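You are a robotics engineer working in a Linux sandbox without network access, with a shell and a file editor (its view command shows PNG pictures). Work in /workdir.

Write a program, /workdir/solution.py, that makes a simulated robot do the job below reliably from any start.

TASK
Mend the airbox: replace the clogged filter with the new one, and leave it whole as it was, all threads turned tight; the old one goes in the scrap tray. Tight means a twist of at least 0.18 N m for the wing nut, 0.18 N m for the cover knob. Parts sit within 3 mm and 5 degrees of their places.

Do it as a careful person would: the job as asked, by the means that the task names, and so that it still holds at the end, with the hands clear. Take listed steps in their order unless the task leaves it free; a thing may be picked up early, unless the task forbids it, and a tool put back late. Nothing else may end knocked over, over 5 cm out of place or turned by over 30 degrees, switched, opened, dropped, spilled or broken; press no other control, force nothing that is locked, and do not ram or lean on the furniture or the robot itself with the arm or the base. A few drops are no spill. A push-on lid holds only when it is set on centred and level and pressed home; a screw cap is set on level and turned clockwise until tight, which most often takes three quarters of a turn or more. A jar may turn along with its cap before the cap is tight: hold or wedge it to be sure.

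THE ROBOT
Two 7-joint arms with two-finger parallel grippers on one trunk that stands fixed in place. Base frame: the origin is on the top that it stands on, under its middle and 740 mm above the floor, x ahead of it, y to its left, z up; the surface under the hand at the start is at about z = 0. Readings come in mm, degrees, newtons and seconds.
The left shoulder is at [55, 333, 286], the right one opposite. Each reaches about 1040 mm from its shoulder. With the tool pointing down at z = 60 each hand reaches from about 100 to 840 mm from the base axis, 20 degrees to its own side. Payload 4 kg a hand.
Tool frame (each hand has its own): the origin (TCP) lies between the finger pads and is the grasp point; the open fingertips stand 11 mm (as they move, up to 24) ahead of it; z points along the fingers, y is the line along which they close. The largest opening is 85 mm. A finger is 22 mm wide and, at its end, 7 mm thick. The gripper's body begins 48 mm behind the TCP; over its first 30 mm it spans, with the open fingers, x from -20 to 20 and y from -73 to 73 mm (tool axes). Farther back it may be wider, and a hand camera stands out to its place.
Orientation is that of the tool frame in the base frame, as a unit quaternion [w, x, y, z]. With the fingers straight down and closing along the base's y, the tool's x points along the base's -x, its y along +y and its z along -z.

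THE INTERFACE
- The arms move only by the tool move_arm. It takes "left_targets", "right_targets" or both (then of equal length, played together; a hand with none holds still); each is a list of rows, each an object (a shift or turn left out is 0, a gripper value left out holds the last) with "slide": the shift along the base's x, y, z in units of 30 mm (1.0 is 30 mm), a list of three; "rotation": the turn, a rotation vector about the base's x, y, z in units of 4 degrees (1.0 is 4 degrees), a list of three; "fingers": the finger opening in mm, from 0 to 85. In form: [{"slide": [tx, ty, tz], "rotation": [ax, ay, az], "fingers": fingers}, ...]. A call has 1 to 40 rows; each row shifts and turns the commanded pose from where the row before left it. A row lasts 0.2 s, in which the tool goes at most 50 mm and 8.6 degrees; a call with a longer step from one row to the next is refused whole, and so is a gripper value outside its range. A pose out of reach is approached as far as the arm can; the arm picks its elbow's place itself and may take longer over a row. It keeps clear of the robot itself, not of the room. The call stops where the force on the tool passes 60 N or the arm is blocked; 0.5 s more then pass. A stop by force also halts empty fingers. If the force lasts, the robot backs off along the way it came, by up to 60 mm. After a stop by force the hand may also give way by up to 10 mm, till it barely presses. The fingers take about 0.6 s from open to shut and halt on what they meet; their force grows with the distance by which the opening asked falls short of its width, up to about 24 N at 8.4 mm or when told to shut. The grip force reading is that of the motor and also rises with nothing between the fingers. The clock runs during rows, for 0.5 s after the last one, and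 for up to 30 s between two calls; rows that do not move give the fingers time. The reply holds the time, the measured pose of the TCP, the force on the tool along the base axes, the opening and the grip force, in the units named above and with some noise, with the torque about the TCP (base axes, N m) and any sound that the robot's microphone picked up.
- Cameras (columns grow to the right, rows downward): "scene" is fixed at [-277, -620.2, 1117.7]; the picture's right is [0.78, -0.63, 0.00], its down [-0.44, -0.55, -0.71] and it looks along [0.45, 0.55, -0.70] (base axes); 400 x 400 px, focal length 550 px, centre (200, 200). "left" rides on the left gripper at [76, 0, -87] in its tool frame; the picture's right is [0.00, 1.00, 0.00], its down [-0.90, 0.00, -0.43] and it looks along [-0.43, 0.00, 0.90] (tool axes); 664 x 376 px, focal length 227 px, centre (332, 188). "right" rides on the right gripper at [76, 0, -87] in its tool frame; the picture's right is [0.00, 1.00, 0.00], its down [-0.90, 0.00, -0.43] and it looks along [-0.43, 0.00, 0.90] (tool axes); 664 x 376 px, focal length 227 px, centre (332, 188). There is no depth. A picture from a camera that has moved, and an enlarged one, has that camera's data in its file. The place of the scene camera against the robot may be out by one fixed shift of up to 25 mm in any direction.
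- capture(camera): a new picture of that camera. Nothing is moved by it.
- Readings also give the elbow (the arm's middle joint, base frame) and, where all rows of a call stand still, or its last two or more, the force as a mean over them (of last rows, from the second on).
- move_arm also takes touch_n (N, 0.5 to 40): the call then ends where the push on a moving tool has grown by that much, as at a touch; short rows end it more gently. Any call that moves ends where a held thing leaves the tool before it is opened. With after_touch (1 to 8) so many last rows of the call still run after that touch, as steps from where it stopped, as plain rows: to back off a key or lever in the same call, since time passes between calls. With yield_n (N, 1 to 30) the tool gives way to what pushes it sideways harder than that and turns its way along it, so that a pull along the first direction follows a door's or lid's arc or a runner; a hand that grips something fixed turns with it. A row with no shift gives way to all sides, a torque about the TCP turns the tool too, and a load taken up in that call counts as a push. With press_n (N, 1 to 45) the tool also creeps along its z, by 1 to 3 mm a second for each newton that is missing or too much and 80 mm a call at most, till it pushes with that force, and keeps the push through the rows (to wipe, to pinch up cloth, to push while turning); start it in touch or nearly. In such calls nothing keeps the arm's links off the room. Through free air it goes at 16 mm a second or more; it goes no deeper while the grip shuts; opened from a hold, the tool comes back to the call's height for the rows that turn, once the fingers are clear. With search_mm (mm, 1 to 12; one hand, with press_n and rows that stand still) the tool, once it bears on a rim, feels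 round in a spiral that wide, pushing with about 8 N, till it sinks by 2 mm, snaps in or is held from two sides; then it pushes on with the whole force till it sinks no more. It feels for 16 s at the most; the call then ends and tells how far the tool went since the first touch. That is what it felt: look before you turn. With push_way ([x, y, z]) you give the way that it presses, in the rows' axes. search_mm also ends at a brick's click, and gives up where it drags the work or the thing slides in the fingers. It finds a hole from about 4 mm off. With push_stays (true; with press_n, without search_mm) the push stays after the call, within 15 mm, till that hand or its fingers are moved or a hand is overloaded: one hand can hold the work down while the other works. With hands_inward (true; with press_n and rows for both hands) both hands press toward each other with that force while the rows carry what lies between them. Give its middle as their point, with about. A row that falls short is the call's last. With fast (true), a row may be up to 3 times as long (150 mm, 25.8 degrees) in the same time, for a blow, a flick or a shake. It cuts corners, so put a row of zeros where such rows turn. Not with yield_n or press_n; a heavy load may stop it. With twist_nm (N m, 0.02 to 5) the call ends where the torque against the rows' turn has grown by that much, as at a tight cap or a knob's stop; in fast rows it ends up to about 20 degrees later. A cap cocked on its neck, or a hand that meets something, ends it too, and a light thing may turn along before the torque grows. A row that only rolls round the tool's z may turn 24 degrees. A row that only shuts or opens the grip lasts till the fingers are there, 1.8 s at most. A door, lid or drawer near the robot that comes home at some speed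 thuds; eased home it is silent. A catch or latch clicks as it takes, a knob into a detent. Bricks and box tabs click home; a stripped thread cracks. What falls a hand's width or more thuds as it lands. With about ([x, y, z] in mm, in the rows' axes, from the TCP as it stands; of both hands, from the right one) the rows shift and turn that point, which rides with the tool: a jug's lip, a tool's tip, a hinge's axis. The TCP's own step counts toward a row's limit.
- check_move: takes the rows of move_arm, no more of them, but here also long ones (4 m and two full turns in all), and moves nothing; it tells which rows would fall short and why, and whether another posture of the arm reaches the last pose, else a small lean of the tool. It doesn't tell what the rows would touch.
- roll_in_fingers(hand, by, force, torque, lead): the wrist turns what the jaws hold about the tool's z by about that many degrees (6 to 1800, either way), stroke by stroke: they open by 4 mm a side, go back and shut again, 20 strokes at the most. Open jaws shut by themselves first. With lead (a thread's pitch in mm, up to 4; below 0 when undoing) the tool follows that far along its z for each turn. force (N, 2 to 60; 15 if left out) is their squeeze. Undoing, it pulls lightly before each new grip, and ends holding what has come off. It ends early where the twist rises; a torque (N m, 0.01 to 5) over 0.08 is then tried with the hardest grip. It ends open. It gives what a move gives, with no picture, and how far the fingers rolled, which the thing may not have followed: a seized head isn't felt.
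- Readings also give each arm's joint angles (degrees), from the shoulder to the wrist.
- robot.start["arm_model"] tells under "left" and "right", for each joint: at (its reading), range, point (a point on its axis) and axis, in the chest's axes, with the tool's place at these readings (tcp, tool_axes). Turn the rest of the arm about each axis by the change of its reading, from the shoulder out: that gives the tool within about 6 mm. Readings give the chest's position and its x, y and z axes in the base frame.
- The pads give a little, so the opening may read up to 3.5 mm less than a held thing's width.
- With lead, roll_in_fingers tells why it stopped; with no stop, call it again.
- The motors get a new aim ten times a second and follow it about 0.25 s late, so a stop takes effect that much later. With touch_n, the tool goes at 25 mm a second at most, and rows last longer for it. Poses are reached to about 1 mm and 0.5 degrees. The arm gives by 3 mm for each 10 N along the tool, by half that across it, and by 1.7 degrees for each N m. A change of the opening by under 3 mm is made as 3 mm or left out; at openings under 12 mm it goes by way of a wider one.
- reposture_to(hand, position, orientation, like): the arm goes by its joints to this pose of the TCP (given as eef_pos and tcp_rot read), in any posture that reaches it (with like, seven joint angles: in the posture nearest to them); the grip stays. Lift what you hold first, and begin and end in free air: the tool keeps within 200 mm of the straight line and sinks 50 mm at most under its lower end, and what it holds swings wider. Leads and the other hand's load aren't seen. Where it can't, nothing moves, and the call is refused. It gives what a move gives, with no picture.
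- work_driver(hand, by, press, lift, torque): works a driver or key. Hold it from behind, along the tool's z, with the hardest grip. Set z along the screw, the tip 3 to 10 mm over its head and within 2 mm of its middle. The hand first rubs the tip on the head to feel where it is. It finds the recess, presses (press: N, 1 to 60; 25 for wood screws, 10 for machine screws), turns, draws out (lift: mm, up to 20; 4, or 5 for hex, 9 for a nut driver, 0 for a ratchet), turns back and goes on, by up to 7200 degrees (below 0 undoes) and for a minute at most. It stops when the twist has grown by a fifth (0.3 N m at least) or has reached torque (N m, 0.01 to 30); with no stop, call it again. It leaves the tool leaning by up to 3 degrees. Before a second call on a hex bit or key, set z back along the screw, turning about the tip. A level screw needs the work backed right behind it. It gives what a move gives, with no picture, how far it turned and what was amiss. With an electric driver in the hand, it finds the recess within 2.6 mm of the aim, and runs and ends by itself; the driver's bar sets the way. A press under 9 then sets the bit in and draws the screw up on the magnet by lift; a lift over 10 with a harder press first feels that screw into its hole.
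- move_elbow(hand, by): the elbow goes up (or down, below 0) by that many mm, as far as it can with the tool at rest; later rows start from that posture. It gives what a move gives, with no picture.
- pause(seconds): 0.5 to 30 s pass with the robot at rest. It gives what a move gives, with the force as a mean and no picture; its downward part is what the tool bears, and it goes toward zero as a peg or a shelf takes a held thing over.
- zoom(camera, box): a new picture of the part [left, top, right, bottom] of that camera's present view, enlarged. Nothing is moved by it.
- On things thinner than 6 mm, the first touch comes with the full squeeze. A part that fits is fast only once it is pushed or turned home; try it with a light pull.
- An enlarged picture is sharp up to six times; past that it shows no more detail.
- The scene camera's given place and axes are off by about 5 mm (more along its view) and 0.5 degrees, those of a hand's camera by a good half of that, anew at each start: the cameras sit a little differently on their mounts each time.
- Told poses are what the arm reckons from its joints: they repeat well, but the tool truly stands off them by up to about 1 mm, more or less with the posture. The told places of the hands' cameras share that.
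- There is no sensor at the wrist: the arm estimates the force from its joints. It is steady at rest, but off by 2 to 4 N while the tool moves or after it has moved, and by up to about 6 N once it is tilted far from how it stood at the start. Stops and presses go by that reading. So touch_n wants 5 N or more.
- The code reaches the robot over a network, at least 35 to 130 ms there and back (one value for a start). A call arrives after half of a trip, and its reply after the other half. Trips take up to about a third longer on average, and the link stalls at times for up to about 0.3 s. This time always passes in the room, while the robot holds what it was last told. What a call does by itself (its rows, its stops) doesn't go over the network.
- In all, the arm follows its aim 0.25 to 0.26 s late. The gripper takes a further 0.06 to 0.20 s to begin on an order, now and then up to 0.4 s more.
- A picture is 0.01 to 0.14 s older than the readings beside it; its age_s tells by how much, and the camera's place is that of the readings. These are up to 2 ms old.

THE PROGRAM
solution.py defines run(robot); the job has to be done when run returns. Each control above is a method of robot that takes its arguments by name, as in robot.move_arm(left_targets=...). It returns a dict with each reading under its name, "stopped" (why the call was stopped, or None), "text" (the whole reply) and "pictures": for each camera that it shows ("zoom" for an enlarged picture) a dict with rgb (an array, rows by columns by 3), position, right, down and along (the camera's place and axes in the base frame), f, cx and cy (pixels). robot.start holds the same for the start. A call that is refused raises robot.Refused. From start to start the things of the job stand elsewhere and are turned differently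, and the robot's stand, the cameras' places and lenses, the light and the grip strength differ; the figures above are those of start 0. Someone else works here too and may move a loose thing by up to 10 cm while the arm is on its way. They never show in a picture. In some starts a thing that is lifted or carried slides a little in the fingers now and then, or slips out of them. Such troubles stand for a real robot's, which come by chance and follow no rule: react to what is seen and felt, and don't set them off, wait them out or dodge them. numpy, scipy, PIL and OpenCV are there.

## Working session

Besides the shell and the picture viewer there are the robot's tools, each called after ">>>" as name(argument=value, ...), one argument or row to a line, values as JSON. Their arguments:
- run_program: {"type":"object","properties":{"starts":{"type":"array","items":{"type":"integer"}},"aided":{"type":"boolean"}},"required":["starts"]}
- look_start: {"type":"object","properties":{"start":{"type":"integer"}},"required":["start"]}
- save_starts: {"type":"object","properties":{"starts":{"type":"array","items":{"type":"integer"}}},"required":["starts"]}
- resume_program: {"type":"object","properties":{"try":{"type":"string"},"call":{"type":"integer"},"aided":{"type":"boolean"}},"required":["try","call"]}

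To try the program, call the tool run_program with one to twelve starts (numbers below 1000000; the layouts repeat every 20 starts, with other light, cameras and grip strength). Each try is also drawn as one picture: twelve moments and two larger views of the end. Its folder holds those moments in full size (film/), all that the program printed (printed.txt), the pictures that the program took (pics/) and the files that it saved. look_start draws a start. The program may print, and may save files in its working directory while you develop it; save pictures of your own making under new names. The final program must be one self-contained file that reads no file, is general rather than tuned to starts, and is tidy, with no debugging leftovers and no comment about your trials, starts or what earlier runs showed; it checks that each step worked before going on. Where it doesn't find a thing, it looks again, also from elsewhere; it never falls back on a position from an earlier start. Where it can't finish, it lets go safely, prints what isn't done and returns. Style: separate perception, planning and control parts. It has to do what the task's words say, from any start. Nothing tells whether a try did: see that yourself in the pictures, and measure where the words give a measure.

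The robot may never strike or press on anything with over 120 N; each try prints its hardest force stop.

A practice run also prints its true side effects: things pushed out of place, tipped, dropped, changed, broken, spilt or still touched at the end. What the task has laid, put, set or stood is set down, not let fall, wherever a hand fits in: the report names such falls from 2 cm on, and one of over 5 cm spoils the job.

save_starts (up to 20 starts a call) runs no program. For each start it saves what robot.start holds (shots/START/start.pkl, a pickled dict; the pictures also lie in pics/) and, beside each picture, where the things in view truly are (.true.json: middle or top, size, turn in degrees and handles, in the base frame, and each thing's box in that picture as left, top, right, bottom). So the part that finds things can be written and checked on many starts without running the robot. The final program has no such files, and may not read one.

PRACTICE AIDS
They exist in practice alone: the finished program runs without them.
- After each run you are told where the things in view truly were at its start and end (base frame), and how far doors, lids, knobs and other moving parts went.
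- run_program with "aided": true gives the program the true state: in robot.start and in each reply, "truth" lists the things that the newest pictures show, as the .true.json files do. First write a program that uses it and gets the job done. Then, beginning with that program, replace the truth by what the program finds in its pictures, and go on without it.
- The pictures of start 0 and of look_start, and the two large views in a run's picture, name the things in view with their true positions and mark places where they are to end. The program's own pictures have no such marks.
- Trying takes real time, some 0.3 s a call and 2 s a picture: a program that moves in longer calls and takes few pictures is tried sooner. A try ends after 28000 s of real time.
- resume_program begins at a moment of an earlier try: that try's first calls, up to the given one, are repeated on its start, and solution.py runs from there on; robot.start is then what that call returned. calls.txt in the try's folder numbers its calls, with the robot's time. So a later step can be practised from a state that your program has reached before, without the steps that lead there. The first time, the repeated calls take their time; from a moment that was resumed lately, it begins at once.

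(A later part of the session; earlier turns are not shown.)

```bash
cd /workdir; wc -l src/*.py; cat dev/build.sh; grep -n "def \|^class " src/g_plan.py src/g_planner.py
```

```text
   132 src/a_head.py
   108 src/b_shape.py
   138 src/c_parts.py
    96 src/d_view.py
    84 src/e_fit.py
   294 src/f_find.py
   220 src/f_scene.py
   313 src/g_plan.py
   139 src/g_planner.py
   199 src/h_hand.py
    46 src/h_mover.py
   477 src/i_job.py
    66 src/z_dev.py
  2312 total
#!/bin/sh
# build.sh [dev]  -> solution.py
cd /workdir/src; cat [a-y]_*.py > /workdir/dev/clean.py
if [ "$1" = dev ]; then cat /workdir/dev/clean.py z_dev.py $2 > ../solution.py; else cp /workdir/dev/clean.py ../solution.py; fi
cd /tmp && python3 -c "exec(compile(open('/workdir/solution.py').read(),'s','exec'))" && wc -l /workdir/dev/clean.py
src/g_plan.py:20:class Reach:
src/g_plan.py:23:    def __init__(self, side, model, chest):
src/g_plan.py:32:    def to_wrist(self, tool):
src/g_plan.py:35:    def easy_yaw(self, tool):
src/g_plan.py:39:    def posture(self, tool):
src/g_plan.py:53:    def elbow(self, tool):
src/g_plan.py:58:    def forearm(self, tool):
src/g_plan.py:62:    def strain(self, tool, twist=True):
src/g_plan.py:71:    def effort(self, tool):
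src/g_plan.py:77:def gripper_points(opening):
src/g_plan.py:90:def grip_on(part, pose, yaw, lean=0.0):
src/g_plan.py:99:def standing_grips(part, pose, lean):
src/g_plan.py:105:def uphill(tool):
src/g_plan.py:110:def pinch_at(point, height, width, yaw, lean, aside=0.0):
src/g_plan.py:121:def lying_grips(part):
src/g_plan.py:141:def all_grips(part):
src/g_plan.py:149:def vantages(part):
src/g_plan.py:156:def regrips(part, pose):
src/g_plan.py:162:def stance(shape, hold, width, most=MOST_LEAN):
src/g_plan.py:178:def setback(part, hold, tool):
src/g_plan.py:185:def settings(part, hold, width, yaw):
src/g_plan.py:193:def unblocked(options):
src/g_plan.py:197:def glide(start, goal, yaw_change, step):
src/g_plan.py:207:def detour(start, goal, yaw_change, step, aside):
src/g_plan.py:217:def at_least(pose, z):
src/g_plan.py:221:class Terrain:
src/g_plan.py:226:    def __init__(self, table, heights):
src/g_plan.py:232:    def crowding(self, tool, opening):
src/g_plan.py:238:    def arm_crowding(self, reach, tool):
src/g_plan.py:242:    def route(self, reach, start, goal, yaw_change, points):
src/g_plan.py:258:    def best_grip(self, reach, grips, yaw=None, shunned=()):
src/g_plan.py:268:    def parkings(self, reach, ways, spots):
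src/g_plan.py:278:    def runways(self, part):
src/g_plan.py:286:    def shoves(self, part):
src/g_plan.py:296:    def drags(self, part):
src/g_plan.py:306:    def free_spots(self, part, near, stud):
src/g_planner.py:3:class Planner:
src/g_planner.py:6:    def __init__(self, scene, hands, worker):
src/g_planner.py:10:    def terrain(self, *without):
src/g_planner.py:13:    def work_yaw(self):
src/g_planner.py:18:    def route(terrain, hand, goal, opening=None):
src/g_planner.py:22:    def outlook(self, part):
src/g_planner.py:34:    def search_place(self, last, searches):
src/g_planner.py:40:    def lookouts(self, place):
src/g_planner.py:50:    def handiest(self, terrain, grips):
src/g_planner.py:58:    def righting_grip(self, terrain, part):
src/g_planner.py:72:    def final_grip(self, part):
src/g_planner.py:85:    def grip(self, part):
src/g_planner.py:95:    def hindrance(self, part):
src/g_planner.py:103:    def slide(self, part, means):
src/g_planner.py:111:    def parking_spots(self, terrain, part, near):
src/g_planner.py:117:    def parking(self, hand, clear_of=None):
src/g_planner.py:135:    def tray_setting(self, part, standing):
```

```bash
cd /workdir; cat src/g_plan.py src/g_planner.py
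```

```text
# ======================================================================================
# Planning
# ======================================================================================

BLOCKED = 50            # a cost that tells of the gripper coming too near to something
HIGH = 420.0            # the TCP's height over everything on the table
LEAST_LEAN, MOST_LEAN = -48, 72       # of the tool at the table; more lean raises the camera
LEANS = (0, -15, 15, -25, 25, -35, 35)      # tried on a standing part
HOVER = 100.0           # how far over its place the hand first looks whether that is free
LOOK_RISE = 42.0        # how far over its grip the hand looks at a part
SLIDE = 45.0            # how far a hemmed-in part is pushed or drawn
INREACH = 55.0          # how far the fingers go in aslant, by feel, to draw a part out
REST = {"left": tool_pose((280, 560, HIGH), 180), "right": tool_pose((360, -330, HIGH), 180)}
STATIONS = (("left", tool_pose((360, 380, HIGH), 180, 10)), ("right", tool_pose((280, 0, HIGH), 0, 15)),
            ("right", tool_pose((380, 40, HIGH), 180, 10)), ("right", tool_pose((360, -260, HIGH), 180, 10)))


class Reach:
    """What one arm reaches with its elbow up, while the other rests."""

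    def __init__(self, side, model, chest):
        points = np.array(model["point"], float)
        self.taken = next(rest.p for other, rest in REST.items() if other != side)
        self.shoulder = points[1] + chest
        self.sense = np.sign(model["axis"][0][2])      # the two arms count their joints opposite ways
        self.upper = np.linalg.norm(points[3] - points[1])
        self.fore = np.linalg.norm(points[5] - points[3])
        self.hand = np.linalg.norm(model["tcp"] - points[5])

    def to_wrist(self, tool):
        return tool.p - self.hand * tool.axis - self.shoulder

    def easy_yaw(self, tool):
        """The tool's yaw at which the last joint is in the middle of its range."""
        return bearing(self.to_wrist(tool)) + 180

    def posture(self, tool):
        """The joint angles with the whole arm in one upright plane; None out of reach."""
        span = self.to_wrist(tool)
        length = np.linalg.norm(span)
        if not 275 < length < self.upper + self.fore - 35:
            return None
        rise = np.degrees(np.arcsin(span[2] / length))
        shoulder, wrist = (np.degrees(np.arccos((near ** 2 + length ** 2 - far ** 2) / (2 * near * length)))
                           for near, far in ((self.upper, self.fore), (self.fore, self.upper)))
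        forearm = heading(bearing(span)) * np.cos(np.radians(rise - wrist)) + UP * np.sin(np.radians(rise - wrist))
        bend = np.degrees(np.arccos(np.clip(forearm @ tool.axis, -1, 1)))
        twist = wrap(tool_yaw(tool) - self.easy_yaw(tool))
        return [self.sense * bearing(span), 90 - rise - shoulder, 0, shoulder + wrist, 0, bend, self.sense * twist]

    def elbow(self, tool):
        """The elbow's place in that posture."""
        swing, tip = np.array((self.posture(tool) or [0, 90])[:2]) * [self.sense, 1]
        return self.shoulder + self.upper * (heading(swing) * np.sin(np.radians(tip)) + UP * np.cos(np.radians(tip)))

    def forearm(self, tool):
        """Points along the forearm's middle."""
        return np.linspace(self.elbow(tool), self.shoulder + self.to_wrist(tool), 8)

    def strain(self, tool, twist=True):
        """Near 0 for an easy pose, more towards the joints' limits, infinite past them."""
        joints = self.posture(tool)
        nearest = min(apart(self.taken, tool.p - back * tool.axis) for back in (0, self.hand / 2, self.hand))
        if joints is None or joints[5] > 112 or nearest < 200:
            return np.inf
        stretch = np.linalg.norm(self.to_wrist(tool)) - 480
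        return (stretch / 190) ** 6 + (joints[5] / 105) ** 8 + twist * (joints[6] / 130) ** 6

    def effort(self, tool):
        """The strain of coming down to this pose from above."""
        return max(self.strain(tool), self.strain(tool.moved(UP * HOVER)))


@functools.lru_cache(maxsize=64)
def gripper_points(opening):
    """Points on the underside of the gripper, in the tool frame."""
    tip, jaw = fingertip(opening), opening / 2
    slabs = [((-11, 11), (jaw, jaw + 9), tip), ((-11, 11), (jaw + 9, jaw + 22), tip - 16),
             ((-14, 14), (jaw + 22, min(73, jaw + 40)), -20), ((-20, 20), (0, 73), -48),
             ((50, 100), (0, 35), -68), ((-80, 80), (0, 50), -160)]
    slabs += [((-45, 45), (0, 50), z) for z in (-78, -105, -132)]
    slabs += [((-50, 50), (0, 50), z) for z in (-192, -225, -258, -290)]
    points = np.vstack([np.mgrid[x0:x1:(2 + (x1 - x0) // 14) * 1j, y0:y1:(2 + (y1 - y0) // 14) * 1j,
                                 z:z:1j].reshape(3, -1).T for (x0, x1), (y0, y1), z in slabs])
    return np.vstack([points, points * [1, -1, 1]])


def grip_on(part, pose, yaw, lean=0.0):
    """The tool's pose for holding a part that stands, if need be a little askew."""
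    axis = tool_pose(pose.p, yaw, lean).axis
    corner = part.bite * np.cos(np.radians(lean)) + 9 * abs(np.sin(np.radians(lean)))
    pinch = part.pinch + max(0.0, corner - max(part.bite, part.pinch - 2))
    askew = Pose(pose.p, pose.R @ turn(-UP * pose.spin))
    return askew @ tool_pose(UP * pinch - (fingertip(part.width) - part.bite) * axis, yaw, lean)


def standing_grips(part, pose, lean):
    """Cost, tool pose and opening of the ways to hold a standing part with the jaws flat on it."""
    return [((lean / 25) ** 2, grip_on(part, pose, pose.spin + yaw, lean), part.opening)
            for yaw in range(0, 360, part.shape.period or 15)]


def uphill(tool):
    """The direction across the pads of a leaning tool that rises."""
    return tool.R[:, 0] * np.sign(tool.R[2, 0])


def pinch_at(point, height, width, yaw, lean, aside=0.0):
    """The tool's pose for pinching a point this high over the floor, that far aside of the pads' middle.

    None if the fingers cannot get down to it.
    """
    slant, tool = np.radians(abs(lean)), tool_pose(point, yaw, lean)
    bite = min(9.0, (height - 0.2 - (11 - aside) * np.sin(slant)) / np.cos(slant))
    tool = tool.moved(aside * uphill(tool) - (fingertip(width) - bite) * tool.axis)
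    return tool if bite > 0.8 and tool(gripper_points(width))[:, 2].min() > point[2] - height else None


def lying_grips(part):
    """Groups of like ways to hold a lying part (cost, tool pose, opening); leaning the tool over then raises it."""
    (along, width), pose, groups = part.purchase, part.pose, []
    waist = pose(UP * along) - UP * part.winged * abs(pose.R[2, 0]) * width / 2
    flats = bearing(pose.R[:, int(part.winged)]) + np.arange(0, 360, part.shape.period or 30)
    ways = [bearing(pose.axis)] if pose.tilt < 168 else flats
    for lean, sign, aside in itertools.product((0, 12, 24, 35, 43, 52, 60), (1, -1), (0, 7)):
        tools = [pinch_at(waist, waist[2] - part.foot, width, way + 180 * (sign < 0), sign * lean, aside)
                 for way in ways]
        if all(tools):
            hold = tools[0].inverse() @ pose
            cost = setback(part, hold, stance(part.shape, hold, width)) + (lean / 45) ** 2 + aside / 3
            groups.append([(cost, tool, part.gape(tool)) for tool in tools])
    if 80 < pose.tilt < 125 and part.shape.height < 70:
        tools = [pinch_at(part.middle, part.middle[2] - part.foot, part.shape.height, ways[0] + side, lean)
                 for side in (-90, 90) for lean in (0, 20, -20)]
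        groups.append([(35 + (180 - tool.tilt) / 10, tool, part.gape(tool)) for tool in tools if tool])
    return groups


def all_grips(part):
    """Every way to take a loose part; a wing nut may also be carried by the tips of its wings."""
    if part.lies:
        return sum(lying_grips(part), [])
    return [(cost + turned / 15, tool, part.gape(tool)) for turned in (0, 90)[:1 + part.winged] for lean in LEANS
            for cost, tool, _ in standing_grips(part, part.pose.moved(0, part.pose.axis * turned), lean)]


def vantages(part):
    """Cost, tool pose and opening of the ways to look at a part aslant."""
    aims = [tool_pose(part.middle, yaw, lean) for yaw in range(0, 360, 30) for lean in (-25, 25, 40)]
    return [(gap / 20, aim.moved(-(part.shape.bound + gap) * aim.axis), part.opening)
            for aim in aims for gap in (45, 85, 125)]


def regrips(part, pose):
    """The ways to take a part up again that is let go of at this pose."""
    left = replace(part, pose=pose)
    return all_grips(left) if pose.tilt > part.recovers else standing_grips(part, left.righted, 0)


def stance(shape, hold, width, most=MOST_LEAN):
    """The tool's pose that sets a held part down at the origin, as nearly upright as the gripper allows."""
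    x, y, z = DOWN @ hold.axis
    needed = -np.degrees(np.arctan2(x, z)) * (abs(y) < 0.5)
    first, points = np.clip(needed, LEAST_LEAN, most), gripper_points(width)
    for lean in np.linspace(first, 0, 1 + int(abs(first) // 2.5)):
        R = tool_pose(UP, 0, lean).R @ hold.R
        R = turn(UP * yaw_of(R)) if lean == needed and abs(y) < 0.5 else R
        tool = shape.resting(R, np.zeros(3)) @ hold.inverse()
        heights = tool(points)[:, 2]
        gap = max(0.0, -heights.min())
        if gap < 9 and heights[points[:, 2] < -40].min() + gap > 4:
            break
    return tool.moved(UP * gap)


def setback(part, hold, tool):
    """The cost of letting go of a part with the tool at this pose: high if it will not come to stand."""
    tilt = (tool @ hold).tilt
    cost = 5 * tilt / part.recovers if tilt <= part.recovers else 16 + tilt / 15 + 12 * (tilt > part.overturns)
    return cost + ((180 - tool.tilt) / 45) ** 2


def settings(part, hold, width, yaw):
    """Cost, tool pose and opening of the ways to set a held part down at the origin, coming with this yaw."""
    stances = [stance(part.shape, hold, width, most) for most in (MOST_LEAN, 55, 35)]
    stances = [tool for k, tool in enumerate(stances) if k == 0 or tool.angle_to(stances[k - 1]) > 1]
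    return [(setback(part, hold, tool) + abs(turned) / 60, upright(np.zeros(3), yaw + turned) @ tool,
             min(85, width + 25)) for tool, turned in itertools.product(stances, range(-180, 180, 30))]


def unblocked(options):
    return [option for option in options if option[0] < BLOCKED]


def glide(start, goal, yaw_change, step):
    """Poses on the line from start to goal, at most a row apart; the yaw goes the way given."""
    leans = [turn(-UP * tool_yaw(pose)) @ pose.R for pose in (start, goal)]
    tipping, way = turn_vector(leans[1] @ leans[0].T), goal.p - start.p
    count = int(np.ceil(max(np.linalg.norm(way) / step, (abs(yaw_change) + np.linalg.norm(tipping)) / 8, 1)))
    return [Pose(start.p + share * way,
                 turn(UP * (tool_yaw(start) + share * yaw_change)) @ turn(share * tipping) @ leans[0])
            for share in np.arange(1, count + 1) / count]


def detour(start, goal, yaw_change, step, aside):
    """Like glide, but the tool first steps aside and comes out of a steep lean, and goes back last."""
    far = abs(yaw_change) > 25 or apart(start.p, goal.p) > 80
    first, last = ((tool_pose(pose.p, tool_yaw(pose)) if far and pose.tilt < 150 else pose).moved(aside)
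                   for pose in (start, goal))
    out, back = (glide(a, b, 0, step) if apart(a.p, b.p) + a.angle_to(b) > 0.01 else []
                 for a, b in ((start, first), (last, goal)))
    return out + glide(first, last, yaw_change, step) + back


def at_least(pose, z):
    return Pose(level(pose.p, max(pose.p[2], z)), pose.R)


class Terrain:
    """What is in the way when one part is handled: the table's map and all other parts."""

    MARGINS = ((5, 60.0), (15, 4.0), (30, 1.0))     # mm, and the cost of coming nearer than that

    def __init__(self, table, heights):
        self.table, self.heights = table, heights
        self.room = ndimage.distance_transform_edt(heights == 0) * table.CELL
        self.grown = [cv2.dilate(heights, disc(margin / table.CELL)) for margin, _ in self.MARGINS]
        self.wide = cv2.dilate(heights, disc(55 / table.CELL))

    def crowding(self, tool, opening):
        points = tool(gripper_points(opening))
        cells = self.table.cells(points)
        return sum(cost * ((grown[cells] > 0) & (points[:, 2] < grown[cells] + margin / 2)).any()
                   for grown, (margin, cost) in zip(self.grown, self.MARGINS))

    def arm_crowding(self, reach, tool):
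        points = reach.forearm(tool)
        return 60.0 * (points[:, 2] < self.wide[self.table.cells(points)] + 60).any()

    def route(self, reach, start, goal, yaw_change, points):
        """The best way for these points of the tool over and round everything: its cost, height and step aside."""
        options, lowest = [], min(start.p[2], goal.p[2])
        for aside in [np.zeros(3)] + [length * heading(a) for length in (50, 110) for a in range(0, 360, 45)]:
            if options and cheapest(options)[0] < lowest + np.linalg.norm(aside):
                break
            path = [start] + detour(start, goal, yaw_change, 12, aside)
            places = np.array([pose(points) for pose in path])
            depths = np.array([pose.p[2] for pose in path])[:, None] - places[..., 2]
            for grown, risk in ((self.grown[1], 0), (self.grown[0], 80), (self.heights, 160)):
                z = max(lowest, min((grown[self.table.cells(places)] + 10 + depths).max(), HIGH))
                flown = [at_least(start, z)] + detour(at_least(start, z), at_least(goal, z), yaw_change, 45, aside)[::2]
                strain = min(100, max(reach.strain(pose, twist=False) for pose in flown))
                options.append((z + risk + np.linalg.norm(aside) + 10 * strain, z, aside))
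        return cheapest(options)

    def best_grip(self, reach, grips, yaw=None, shunned=()):
        """Cost and tool pose of the best of these grips, near this yaw and unlike the shunned ones."""
        options = [(np.inf, None)]
        for cost, tool, opening in grips:
            cost += reach.effort(tool) + (0 if yaw is None else abs(wrap(tool_yaw(tool) - yaw)) / 200)
            cost += 25 * sum(apart(tool.p, other.p) < 15 and tool.angle_to(other) < 25 for other in shunned)
            if cost < np.inf:
                options.append((cost + self.crowding(tool, opening) + self.arm_crowding(reach, tool), tool))
        return cheapest(options)

    def parkings(self, reach, ways, spots):
        """Cost and tool pose of the best of these ways at each of the handier spots, best first."""
        options, least = [], cheapest(ways)[0]
        for rank, spot in enumerate(spots):
            grips = [(cost + rank / 20, tool.moved(spot), opening) for cost, tool, opening in ways]
            options.append(self.best_grip(reach, grips))
            if rank > 30 and cheapest(options)[0] < least + rank / 20 + 2:
                break
        return sorted((option for option in options if option[1]), key=lambda option: option[0])

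    def runways(self, part):
        """Cost and direction of the ways along which a part can slide into the open."""
        room = ndimage.distance_transform_edt(self.heights < part.foot + 3) * self.table.CELL
        for way in map(heading, range(0, 360, 15)):
            ahead = room[self.table.cells(part.middle + way * np.linspace(0, SLIDE, 6)[:, None])]
            if ahead.min() > min(ahead[0], part.shape.radius) - 4:
                yield max(0, 70 - ahead[-1]) / 3, way

    def shoves(self, part):
        """Cost, tool pose and opening of the ways to set the shut fingers behind a part, to push it."""
        outline, options = part.pose(part.shape.points) - part.middle, []
        for (cost, way), side, rise in itertools.product(self.runways(part), (-90, 90), (3, 8)):
            behind = part.middle + way * ((outline @ way).min() - 14)
            tool = tool_pose(level(behind, part.foot + rise + fingertip(0)), bearing(way) + side)
            cost += max(self.crowding(tool.moved(way * SLIDE * share), 0) for share in (0.5, 1))
            options.append((cost + rise / 3, tool, 0))
        return options

    def drags(self, part):
        """Cost, tool pose and opening of the ways to point the shut fingers aslant at a part's top, to draw it."""
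        options = []
        for (cost, way), lean in itertools.product(self.runways(part), (-45, -30, 30, 45)):
            tool = tool_pose(level(part.middle, part.top + 6), bearing(way * lean), lean)
            tool = tool.moved(11 * uphill(tool) - fingertip(0) * tool.axis)
            cost += self.crowding(tool.moved(way * SLIDE), 0)
            options.append((cost, tool.moved(-INREACH * tool.axis), 0))
        return options

    def free_spots(self, part, near, stud):
        """Bare places to stand the part on, the handiest first."""
        places, room = self.table.places[::4, ::4].reshape(-1, 2), self.room[::4, ::4].ravel()
        to_stud = np.linalg.norm(places - stud[:2], axis=1)
        spare = room - part.shape.radius
        cost = (to_stud + np.linalg.norm(places - near[:2], axis=1)) / 2 + 4 * np.maximum(50 - spare, 0)
        usable = np.flatnonzero((spare > 22) & (to_stud > 85 + part.shape.radius) & (places[:, 0] > 170))
        return [level(places[k], 0) for k in usable[np.argsort(cost[usable])]]


class Planner:
    """Chooses hands, grips, places and routes for the scene as it is known; moves nothing."""

    def __init__(self, scene, hands, worker):
        self.scene, self.hands, self.worker = scene, hands, worker
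        self.chosen, self.shunned = None, []        # the grip chosen last, and those that came to nothing

    def terrain(self, *without):
        return Terrain(self.scene.table, self.scene.heights(*without))

    def work_yaw(self):
        """The yaw from which the worker can turn half a turn clockwise on the stud."""
        return self.worker.reach.easy_yaw(tool_pose(self.scene.stud, 0)) + 90

    @staticmethod
    def route(terrain, hand, goal, opening=None):
        points = np.vstack([gripper_points(max(hand.width, opening or 0)), hand.load_points[::3]])
        return terrain.route(hand.reach, hand.aim, goal, hand.yaw_change(goal), points)

    def outlook(self, part):
        """Hand and tool pose for a close look at a part: over its grip if there is room, else from aside."""
        terrain, (_, grip, hand) = self.terrain(part), self.grip(part)
        tools = [grip.moved(UP * rise - LOOK_RISE * grip.axis) for rise in range(0, 70, 10)] if grip else []
        for tool in tools:
            if terrain.crowding(tool, part.opening) < BLOCKED:
                return hand, tool
        cost, aslant, other = self.handiest(terrain, vantages(part))
        if cost >= BLOCKED and not tools:
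            raise Mishap("no camera can get near it")
        return (other, aslant) if cost < BLOCKED else (hand, tools[-1])

    def search_place(self, last, searches):
        """Where to search after so many tries: where the part was lost, then among low things, then all round."""
        low = [place for place in self.scene.table.low_places(last, 130) if apart(place, last) > 60]
        places = [last] + low[:5] + [last + 220 * heading(angle) for angle in (180, 90, 270, 0)]
        return places[searches % len(places)]

    def lookouts(self, place):
        """Hands and poses to search from: first above the place, then over the whole table."""
        terrain, near = self.terrain(), []
        for hand, turned in itertools.product(self.hands.values(), (70, -110, -20)):
            tool = tool_pose(level(place, 260), hand.reach.easy_yaw(tool_pose(place, 0)) + turned, 10)
            if hand.reach.strain(tool) < 5 and terrain.crowding(tool, 85) < BLOCKED:
                near.append((hand, tool))
        stations = sorted(STATIONS, key=lambda station: apart(station[1].p, place))
        return near[:3] + [(self.hands[side], tool) for side, tool in stations]

    def handiest(self, terrain, grips):
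        """Cost, tool pose and hand of the best of these grips for either hand."""
        options = []
        for hand in self.hands.values():
            cost, tool = terrain.best_grip(hand.reach, grips, shunned=self.shunned)
            options.append((cost + 3 * (hand is not self.worker), tool, hand))
        return cheapest(options)

    def righting_grip(self, terrain, part):
        """Cost, tool pose and hand for a lying part, with an eye to where it could then be stood up."""
        groups, weighed = lying_grips(part), []
        options = [(*terrain.best_grip(hand.reach, grips, shunned=self.shunned), hand)
                   for hand in self.hands.values() for grips in groups]
        options.sort(key=lambda option: option[0])
        for cost, tool, hand in options[:10]:
            if cost >= BLOCKED or weighed and cheapest(weighed)[0] < cost + 8:
                break
            ways = settings(part, tool.inverse() @ part.pose, part.girth(tool), tool_yaw(tool))
            parkings = terrain.parkings(hand.reach, ways, self.parking_spots(terrain, part, tool.p)[::2])
            weighed += [(cost + setting, (cost, tool, hand)) for setting, _ in parkings[:1]]
        return cheapest(weighed)[1] if weighed else options[0]

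    def final_grip(self, part):
        """Cost and tool pose of the worker's grip on a standing part for taking it to the stud or the tray."""
        if part.lies:
            return np.inf, None
        terrain, options, leans = self.terrain(part), [], {0: 0.0}
        if part is self.scene.old:
            leans = {lean: self.tray_setting(part, grip_on(part, Pose(), 0, lean))[0] for lean in LEANS}
        for lean, at_tray in leans.items():
            grips = standing_grips(part, part.pose, lean)
            cost, tool = terrain.best_grip(self.worker.reach, grips, self.work_yaw(), self.shunned)
            options.append((cost + at_tray - min(*leans.values(), 4 * BLOCKED), tool))
        return cheapest(options)

    def grip(self, part):
        """Cost, tool pose and hand for a loose part: the final grip if it can be had, else any within reach."""
        (cost, tool), hand, terrain = self.final_grip(part), self.worker, self.terrain(part)
        if part.lies:
            cost, tool, hand = self.righting_grip(terrain, part)
        elif cost >= BLOCKED:
            cost, tool, hand = self.handiest(terrain, all_grips(part))
        self.chosen = tool
        return cost, tool, hand

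    def hindrance(self, part):
        """The loose part that keeps the fingers from this one, if there is any."""
        scene = self.scene
        loose = [other for other in scene.known() if other.foot < 2 and other not in (part, scene.tray)]
        if not loose or self.handiest(self.terrain(part, *loose), all_grips(part))[0] >= BLOCKED:
            return None
        return min(loose, key=lambda other: apart(other.middle, part.middle) - other.shape.bound)

    def slide(self, part, means):
        """Cost, tool pose and hand for sliding a hemmed-in part into the open by shoves or by drags."""
        terrain = self.terrain(part)
        cost, tool, hand = self.handiest(terrain, means(terrain, part))
        if cost < BLOCKED:
            self.chosen = tool
        return cost, tool, hand

    def parking_spots(self, terrain, part, near):
        """Free spots from which the worker can take the part again from above."""
        reach, yaw = self.worker.reach, self.work_yaw()
        return [spot for spot in terrain.free_spots(part, near, self.scene.stud)[:500]
                if reach.effort(grip_on(part, upright(spot), yaw)) < 1.5]

    def parking(self, hand, clear_of=None):
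        """The tool's pose for setting the held part down, if need be well away from some place."""
        part, terrain, options = hand.load, self.terrain(hand.load), []
        spots = self.parking_spots(terrain, part, hand.aim.p)
        if spots and clear_of is not None:
            least = min(170, 0.9 * max(apart(spot, clear_of) for spot in spots))
            spots = [spot for spot in spots if apart(spot, clear_of) > least]
        ways = settings(part, hand.hold, hand.span, tool_yaw(hand.aim))
        if (cheapest(ways)[1] @ hand.hold).tilt > part.recovers:    # it will lie, and the yaw decides the next grip
            options = [option for way in ways[:12] for option in terrain.parkings(hand.reach, [way], spots)[:4]]
        options = unblocked(options) or terrain.parkings(hand.reach, ways, spots)[:20]
        shortlist = [(cost + terrain.best_grip(self.worker.reach, regrips(part, tool @ hand.hold))[0], tool)
                     for cost, tool in unblocked(options) or options]
        if not shortlist:
            raise Mishap("there is no free spot for it")
        shortlist.sort(key=lambda option: option[0])
        return cheapest((30 * cost + self.route(terrain, hand, tool)[0], tool) for cost, tool in shortlist[:6])[1]

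    def tray_setting(self, part, standing):
        """Cost and pose of the tool for setting a part in the tray, given its pose for doing so at the origin."""
        floor = self.scene.tray.pose.p + UP * TRAY_FLOOR
        tools = [(0, upright(floor, yaw) @ standing, 85) for yaw in range(0, 360, 15)]
        return self.terrain(part).best_grip(self.worker.reach, tools)
```

```bash
cd /workdir; cat src/h_hand.py src/h_mover.py
```

```text
# ======================================================================================
# Control
# ======================================================================================

class Hand:
    """One arm with its gripper and camera."""

    TOUCH = 6.0     # N

    def __init__(self, robot, side, readings):
        self.robot, self.side, self.readings = robot, side, readings
        self.reach = Reach(side, readings["arm_model"][side], np.array(readings["chest position"]))
        self.aim = self.pose            # the commanded pose
        self.mount = Pose()             # how its camera sits off the place that is told
        self.lens = None                # its camera's pose on the tool, focal length, centre and size
        self.grey = None                # the table's colour as its camera sees it
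        self.load = None                # the part it holds,
        self.hold, self.span = None, 0  # that part's pose in the tool frame, and the jaws' width on it

    def reading(self, name):
        return np.array(self.readings[f"{self.side}_{name}"], float)

    @property
    def pose(self):
        return Pose(self.reading("eef_pos"), Rotation.from_quat(np.roll(self.reading("tcp_rot"), -1)).as_matrix())

    @property
    def width(self):
        return float(self.reading("width"))

    @property
    def twist(self):
        return self.reading("moment")[2]

    @property
    def load_points(self):
        """The held part's points in the tool frame."""
        return self.hold(self.load.shape.points) if self.load else np.zeros((0, 3))

    def send(self, rows, **options):
        """Play the rows; tells why they were stopped, if they were."""
        reply = self.robot.move_arm(**{f"{self.side}_targets": rows}, **options)
        self.readings.update(reply)
        return reply["stopped"]

    def follow(self, path, fingers=None, linger=0, **options):
        """Go through these poses; tells whether a touch or twist that was asked for ended it."""
        for first in range(0, len(path), 36):
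            poses = [self.aim] + path[first:first + 36]
            rows = [{"slide": ((b.p - a.p) / 30).tolist(), "rotation": (turn_vector(b.R @ a.R.T) / 4).tolist()}
                    for a, b in zip(poses, poses[1:])]
            if fingers is not None:
                rows[0]["fingers"] = float(fingers)
            stopped = self.send(rows + [{}] * linger, **options)
            felt = bool(stopped) and "asked" in stopped
            self.aim = self.on_line(poses) if felt else self.pose if stopped else poses[-1]
            if self.load and self.width < self.span - 6:
                self.load.pose, self.load.lost, self.load.fell = self.pose @ self.hold, True, True
                self.load = None
                raise Mishap("it slipped out of the fingers")
            if felt:
                return True
            if stopped:
                raise Mishap(stopped.split(";")[0])
        return False

    def on_line(self, poses):
        """The commanded pose after a touch: on the line of these poses, as far as the tool got."""
        way, here = unit(poses[-1].p - poses[0].p), self.pose
        turned = wrap(tool_yaw(here) - tool_yaw(poses[0])) * (not np.allclose(poses[0].R, poses[1].R, atol=0.01))
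        return poses[0].moved(way * ((here.p - poses[0].p) @ way), UP * turned)

    def yaw_change(self, goal):
        """The roll to the goal, going the way that keeps the last joint within its range."""
        joint = self.reading("joint angles")[6] * self.reach.sense
        easy = [self.reach.easy_yaw(pose) for pose in (self.aim, goal)]
        now = joint + wrap(tool_yaw(self.aim) - easy[0] - joint)
        change = wrap(tool_yaw(goal) - tool_yaw(self.aim))
        then = now + change - wrap(easy[1] - easy[0])
        return change - 360 * np.sign(then) * (abs(then) > 190)

    def is_at(self, goal):
        return np.linalg.norm(self.pose.p - goal.p) < 2.5 and self.pose.angle_to(goal) < 1.5

    def move(self, goal, step=45, **options):
        """Go to a pose through free air, and make sure of being there."""
        for _ in range(3):
            if self.follow(glide(self.aim, goal, self.yaw_change(goal), step), **options):
                return True
            if self.is_at(goal):
                self.aim = self.aim.moved(0.25 * (self.pose.p - goal.p))
                return False
            self.aim = self.pose
            if np.linalg.norm(self.reading("contact_force")) > 1.5 * self.TOUCH:
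                break
        raise Mishap(f"the {self.side} arm did not get where it was sent")

    def cross(self, goal, step, aside, fingers):
        """Go a long way through free air, in legs, lifting the elbow wherever it has swung out."""
        path = detour(self.aim, goal, self.yaw_change(goal), step, aside)
        for leg in np.array_split(path, np.ceil(len(path) / 12)):
            self.raise_elbow()
            self.follow(list(leg), fingers)
        self.raise_elbow()
        if not self.is_at(goal):
            self.move(goal, step)

    def raise_elbow(self):
        sunk = (self.reach.elbow(self.aim) - self.reading("elbow"))[2]
        if sunk > 40:
            self.readings.update(self.robot.move_elbow(hand=self.side, by=float(sunk)))

    def swing(self, goal):
        """Go to a pose by the joints, which also sets the elbow upright; for free air only."""
        self.readings.update(self.robot.reposture_to(
            hand=self.side, position=goal.p.tolist(), like=[float(a) for a in self.reach.posture(goal)],
            orientation=np.roll(Rotation.from_matrix(goal.R).as_quat(), 1).tolist()))
        self.aim = self.pose

    @property
    def is_contorted(self):
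        """Whether the shoulder has turned far aside, or the wrist is bent the wrong way."""
        joints = self.reading("joint angles")
        return abs(joints[0] - self.reach.sense * bearing(self.reach.to_wrist(self.pose))) > 70 or joints[5] < 0

    def shift(self, by, step=3, **options):
        """Go straight on by this vector, whatever the tool bears."""
        return self.follow(glide(self.aim, self.aim.moved(by), 0, step), **options)

    def rise(self, by, step=3, **options):
        return self.shift(UP * by, step, **options)

    def feel_down(self, z):
        """Lower the TCP to this height; tells whether it came to bear on something on the way."""
        while self.aim.p[2] > z + 0.1:
            if self.rise(z - self.aim.p[2], step=4, touch_n=self.TOUCH) or self.pose.p[2] > z + 1.2:
                before = self.pose.p[2]
                self.rise(-2.5)
                if before - self.pose.p[2] < 1.2:
                    self.rise(self.pose.p[2] - self.aim.p[2] - 0.5)
                    return True
        return False

    def helix(self, axis, angle, pitch, step):
        """Poses that turn the tool about an upright axis as a thread of this pitch does."""
        count = int(np.ceil(abs(angle) / step))
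        arm = self.aim.p - level(axis, self.aim.p[2])
        return [self.aim.moved(turn(UP * a) @ arm - arm + UP * pitch * a / 360, UP * a)
                for a in angle * np.arange(1, count + 1) / count]

    def roll(self, angle, pitch=0.0, **options):
        """Turn an upright tool about its own axis; anticlockwise from above is positive."""
        return self.follow(self.helix(self.aim.p, angle, pitch, 12), **options)

    def fingers(self, opening):
        self.send([{"fingers": float(opening)}, {}, {}])

    def close(self, part):
        self.fingers(0)
        if not -3 - 2 * part.lies < self.width - part.girth(self.pose) < 5:
            part.misses.append(part.middle)
            part.lost = part.is_doubtful(part.pose)
            raise Mishap("the fingers did not close on it squarely")
        part.misses.clear()
        self.load, self.hold, self.span = part, self.pose.inverse() @ part.pose, self.width

    def release(self):
        part, self.load = self.load, None
        part.pose, part.fell = self.pose @ self.hold, False
        self.fingers(min(85, max(part.opening, self.span + 16)))

    def withdraw(self):
        """Open the fingers and go up; what is still held is first lowered till it bears on something."""
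        if self.load:
            self.feel_down(0)
            self.release()
        self.fingers(min(85, max(self.width + 8, 46)))
        self.rise(max(0, 200 - self.aim.p[2]), step=15)

    def look(self, point=None, half=None):
        """A picture: the whole view, or `half` mm to each side of a point, enlarged."""
        picture = self.robot.capture(camera=self.side)["pictures"][self.side] if point is None else \
            self.robot.zoom(camera=self.side, box=self.box_around(point, half))["pictures"]["zoom"]
        view = View(picture, self.pose, self.width, self.mount, self.grey)
        if point is None:
            self.lens = (self.pose.inverse() @ view.told, view.f, view.centre, view.rgb.shape[1::-1])
        if self.grey is None:
            columns, rows = view.table_pixels().T
            view.grey = self.grey = np.median(view.rgb[rows, columns], axis=0)
        return view

    def box_around(self, point, half):
        seat, f, centre, size = self.lens
        x, y, depth = (self.pose @ seat @ self.mount).inverse()(point)
        radius = min(max(f * half * np.linalg.norm([x, y, depth]) / depth ** 2, 25), size[1] / 2)
        middle = np.clip(centre + f * np.array([x, y]) / depth, radius, np.array(size) - radius)
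        return [int(edge) for edge in (*(middle - radius), *(middle + radius))]


class Mover:
    """Brings a hand from one place to another, clear of the table's things and of the other hand."""

    def __init__(self, planner):
        self.planner = planner

    @staticmethod
    def fly(hand, goal):
        """Go to a pose high over the table."""
        hand.rise(max(0, HIGH - 50 - hand.aim.p[2]), step=45, fingers=85)
        try:
            hand.swing(goal)
        except hand.robot.Refused:
            hand.move(goal)

    def rest(self, hand):
        if np.linalg.norm(hand.aim.p - REST[hand.side].p) > 10:
            self.fly(hand, REST[hand.side])

    def travel(self, hand, goal, opening=None):
        """Up, across and down to the goal, no higher than the things on the way call for."""
        for other in self.planner.hands.values():
            if other is not hand:
                self.rest(other)
        if hand.is_contorted and not hand.load:
            self.fly(hand, tool_pose((330, hand.reach.shoulder[1] / 4, HIGH - 50), tool_yaw(goal)))
        terrain, step = self.planner.terrain(hand.load), 22 if hand.load else 45
        _, z, aside = self.planner.route(terrain, hand, goal, opening)
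        if z > hand.aim.p[2]:
            hand.rise(z - hand.aim.p[2], step)
        hand.cross(at_least(goal, z), step, aside, opening)
        if z > goal.p[2] + 1 and terrain.crowding(goal, hand.width) < BLOCKED:
            hand.move(goal, step)
        elif z > goal.p[2] + 1 and hand.feel_down(goal.p[2]):
            raise Mishap("the hand met something on its way down")

    def grasp(self, hand, part, tool):
        """Come down on the part from above and shut the fingers on it."""
        if apart(hand.aim.p, tool.p) > 45 or hand.aim.angle_to(tool) > 20:
            self.travel(hand, tool.moved(UP * LOOK_RISE), part.gape(tool))
        hand.move(Pose(level(tool.p, max(hand.aim.p[2], tool.p[2] + 5)), tool.R), fingers=part.gape(tool))
        if hand.feel_down(tool.p[2]) and hand.pose.p[2] > tool.p[2] + 2 * part.lies:
            raise Mishap("the fingers met something on their way down")
        hand.close(part)
```

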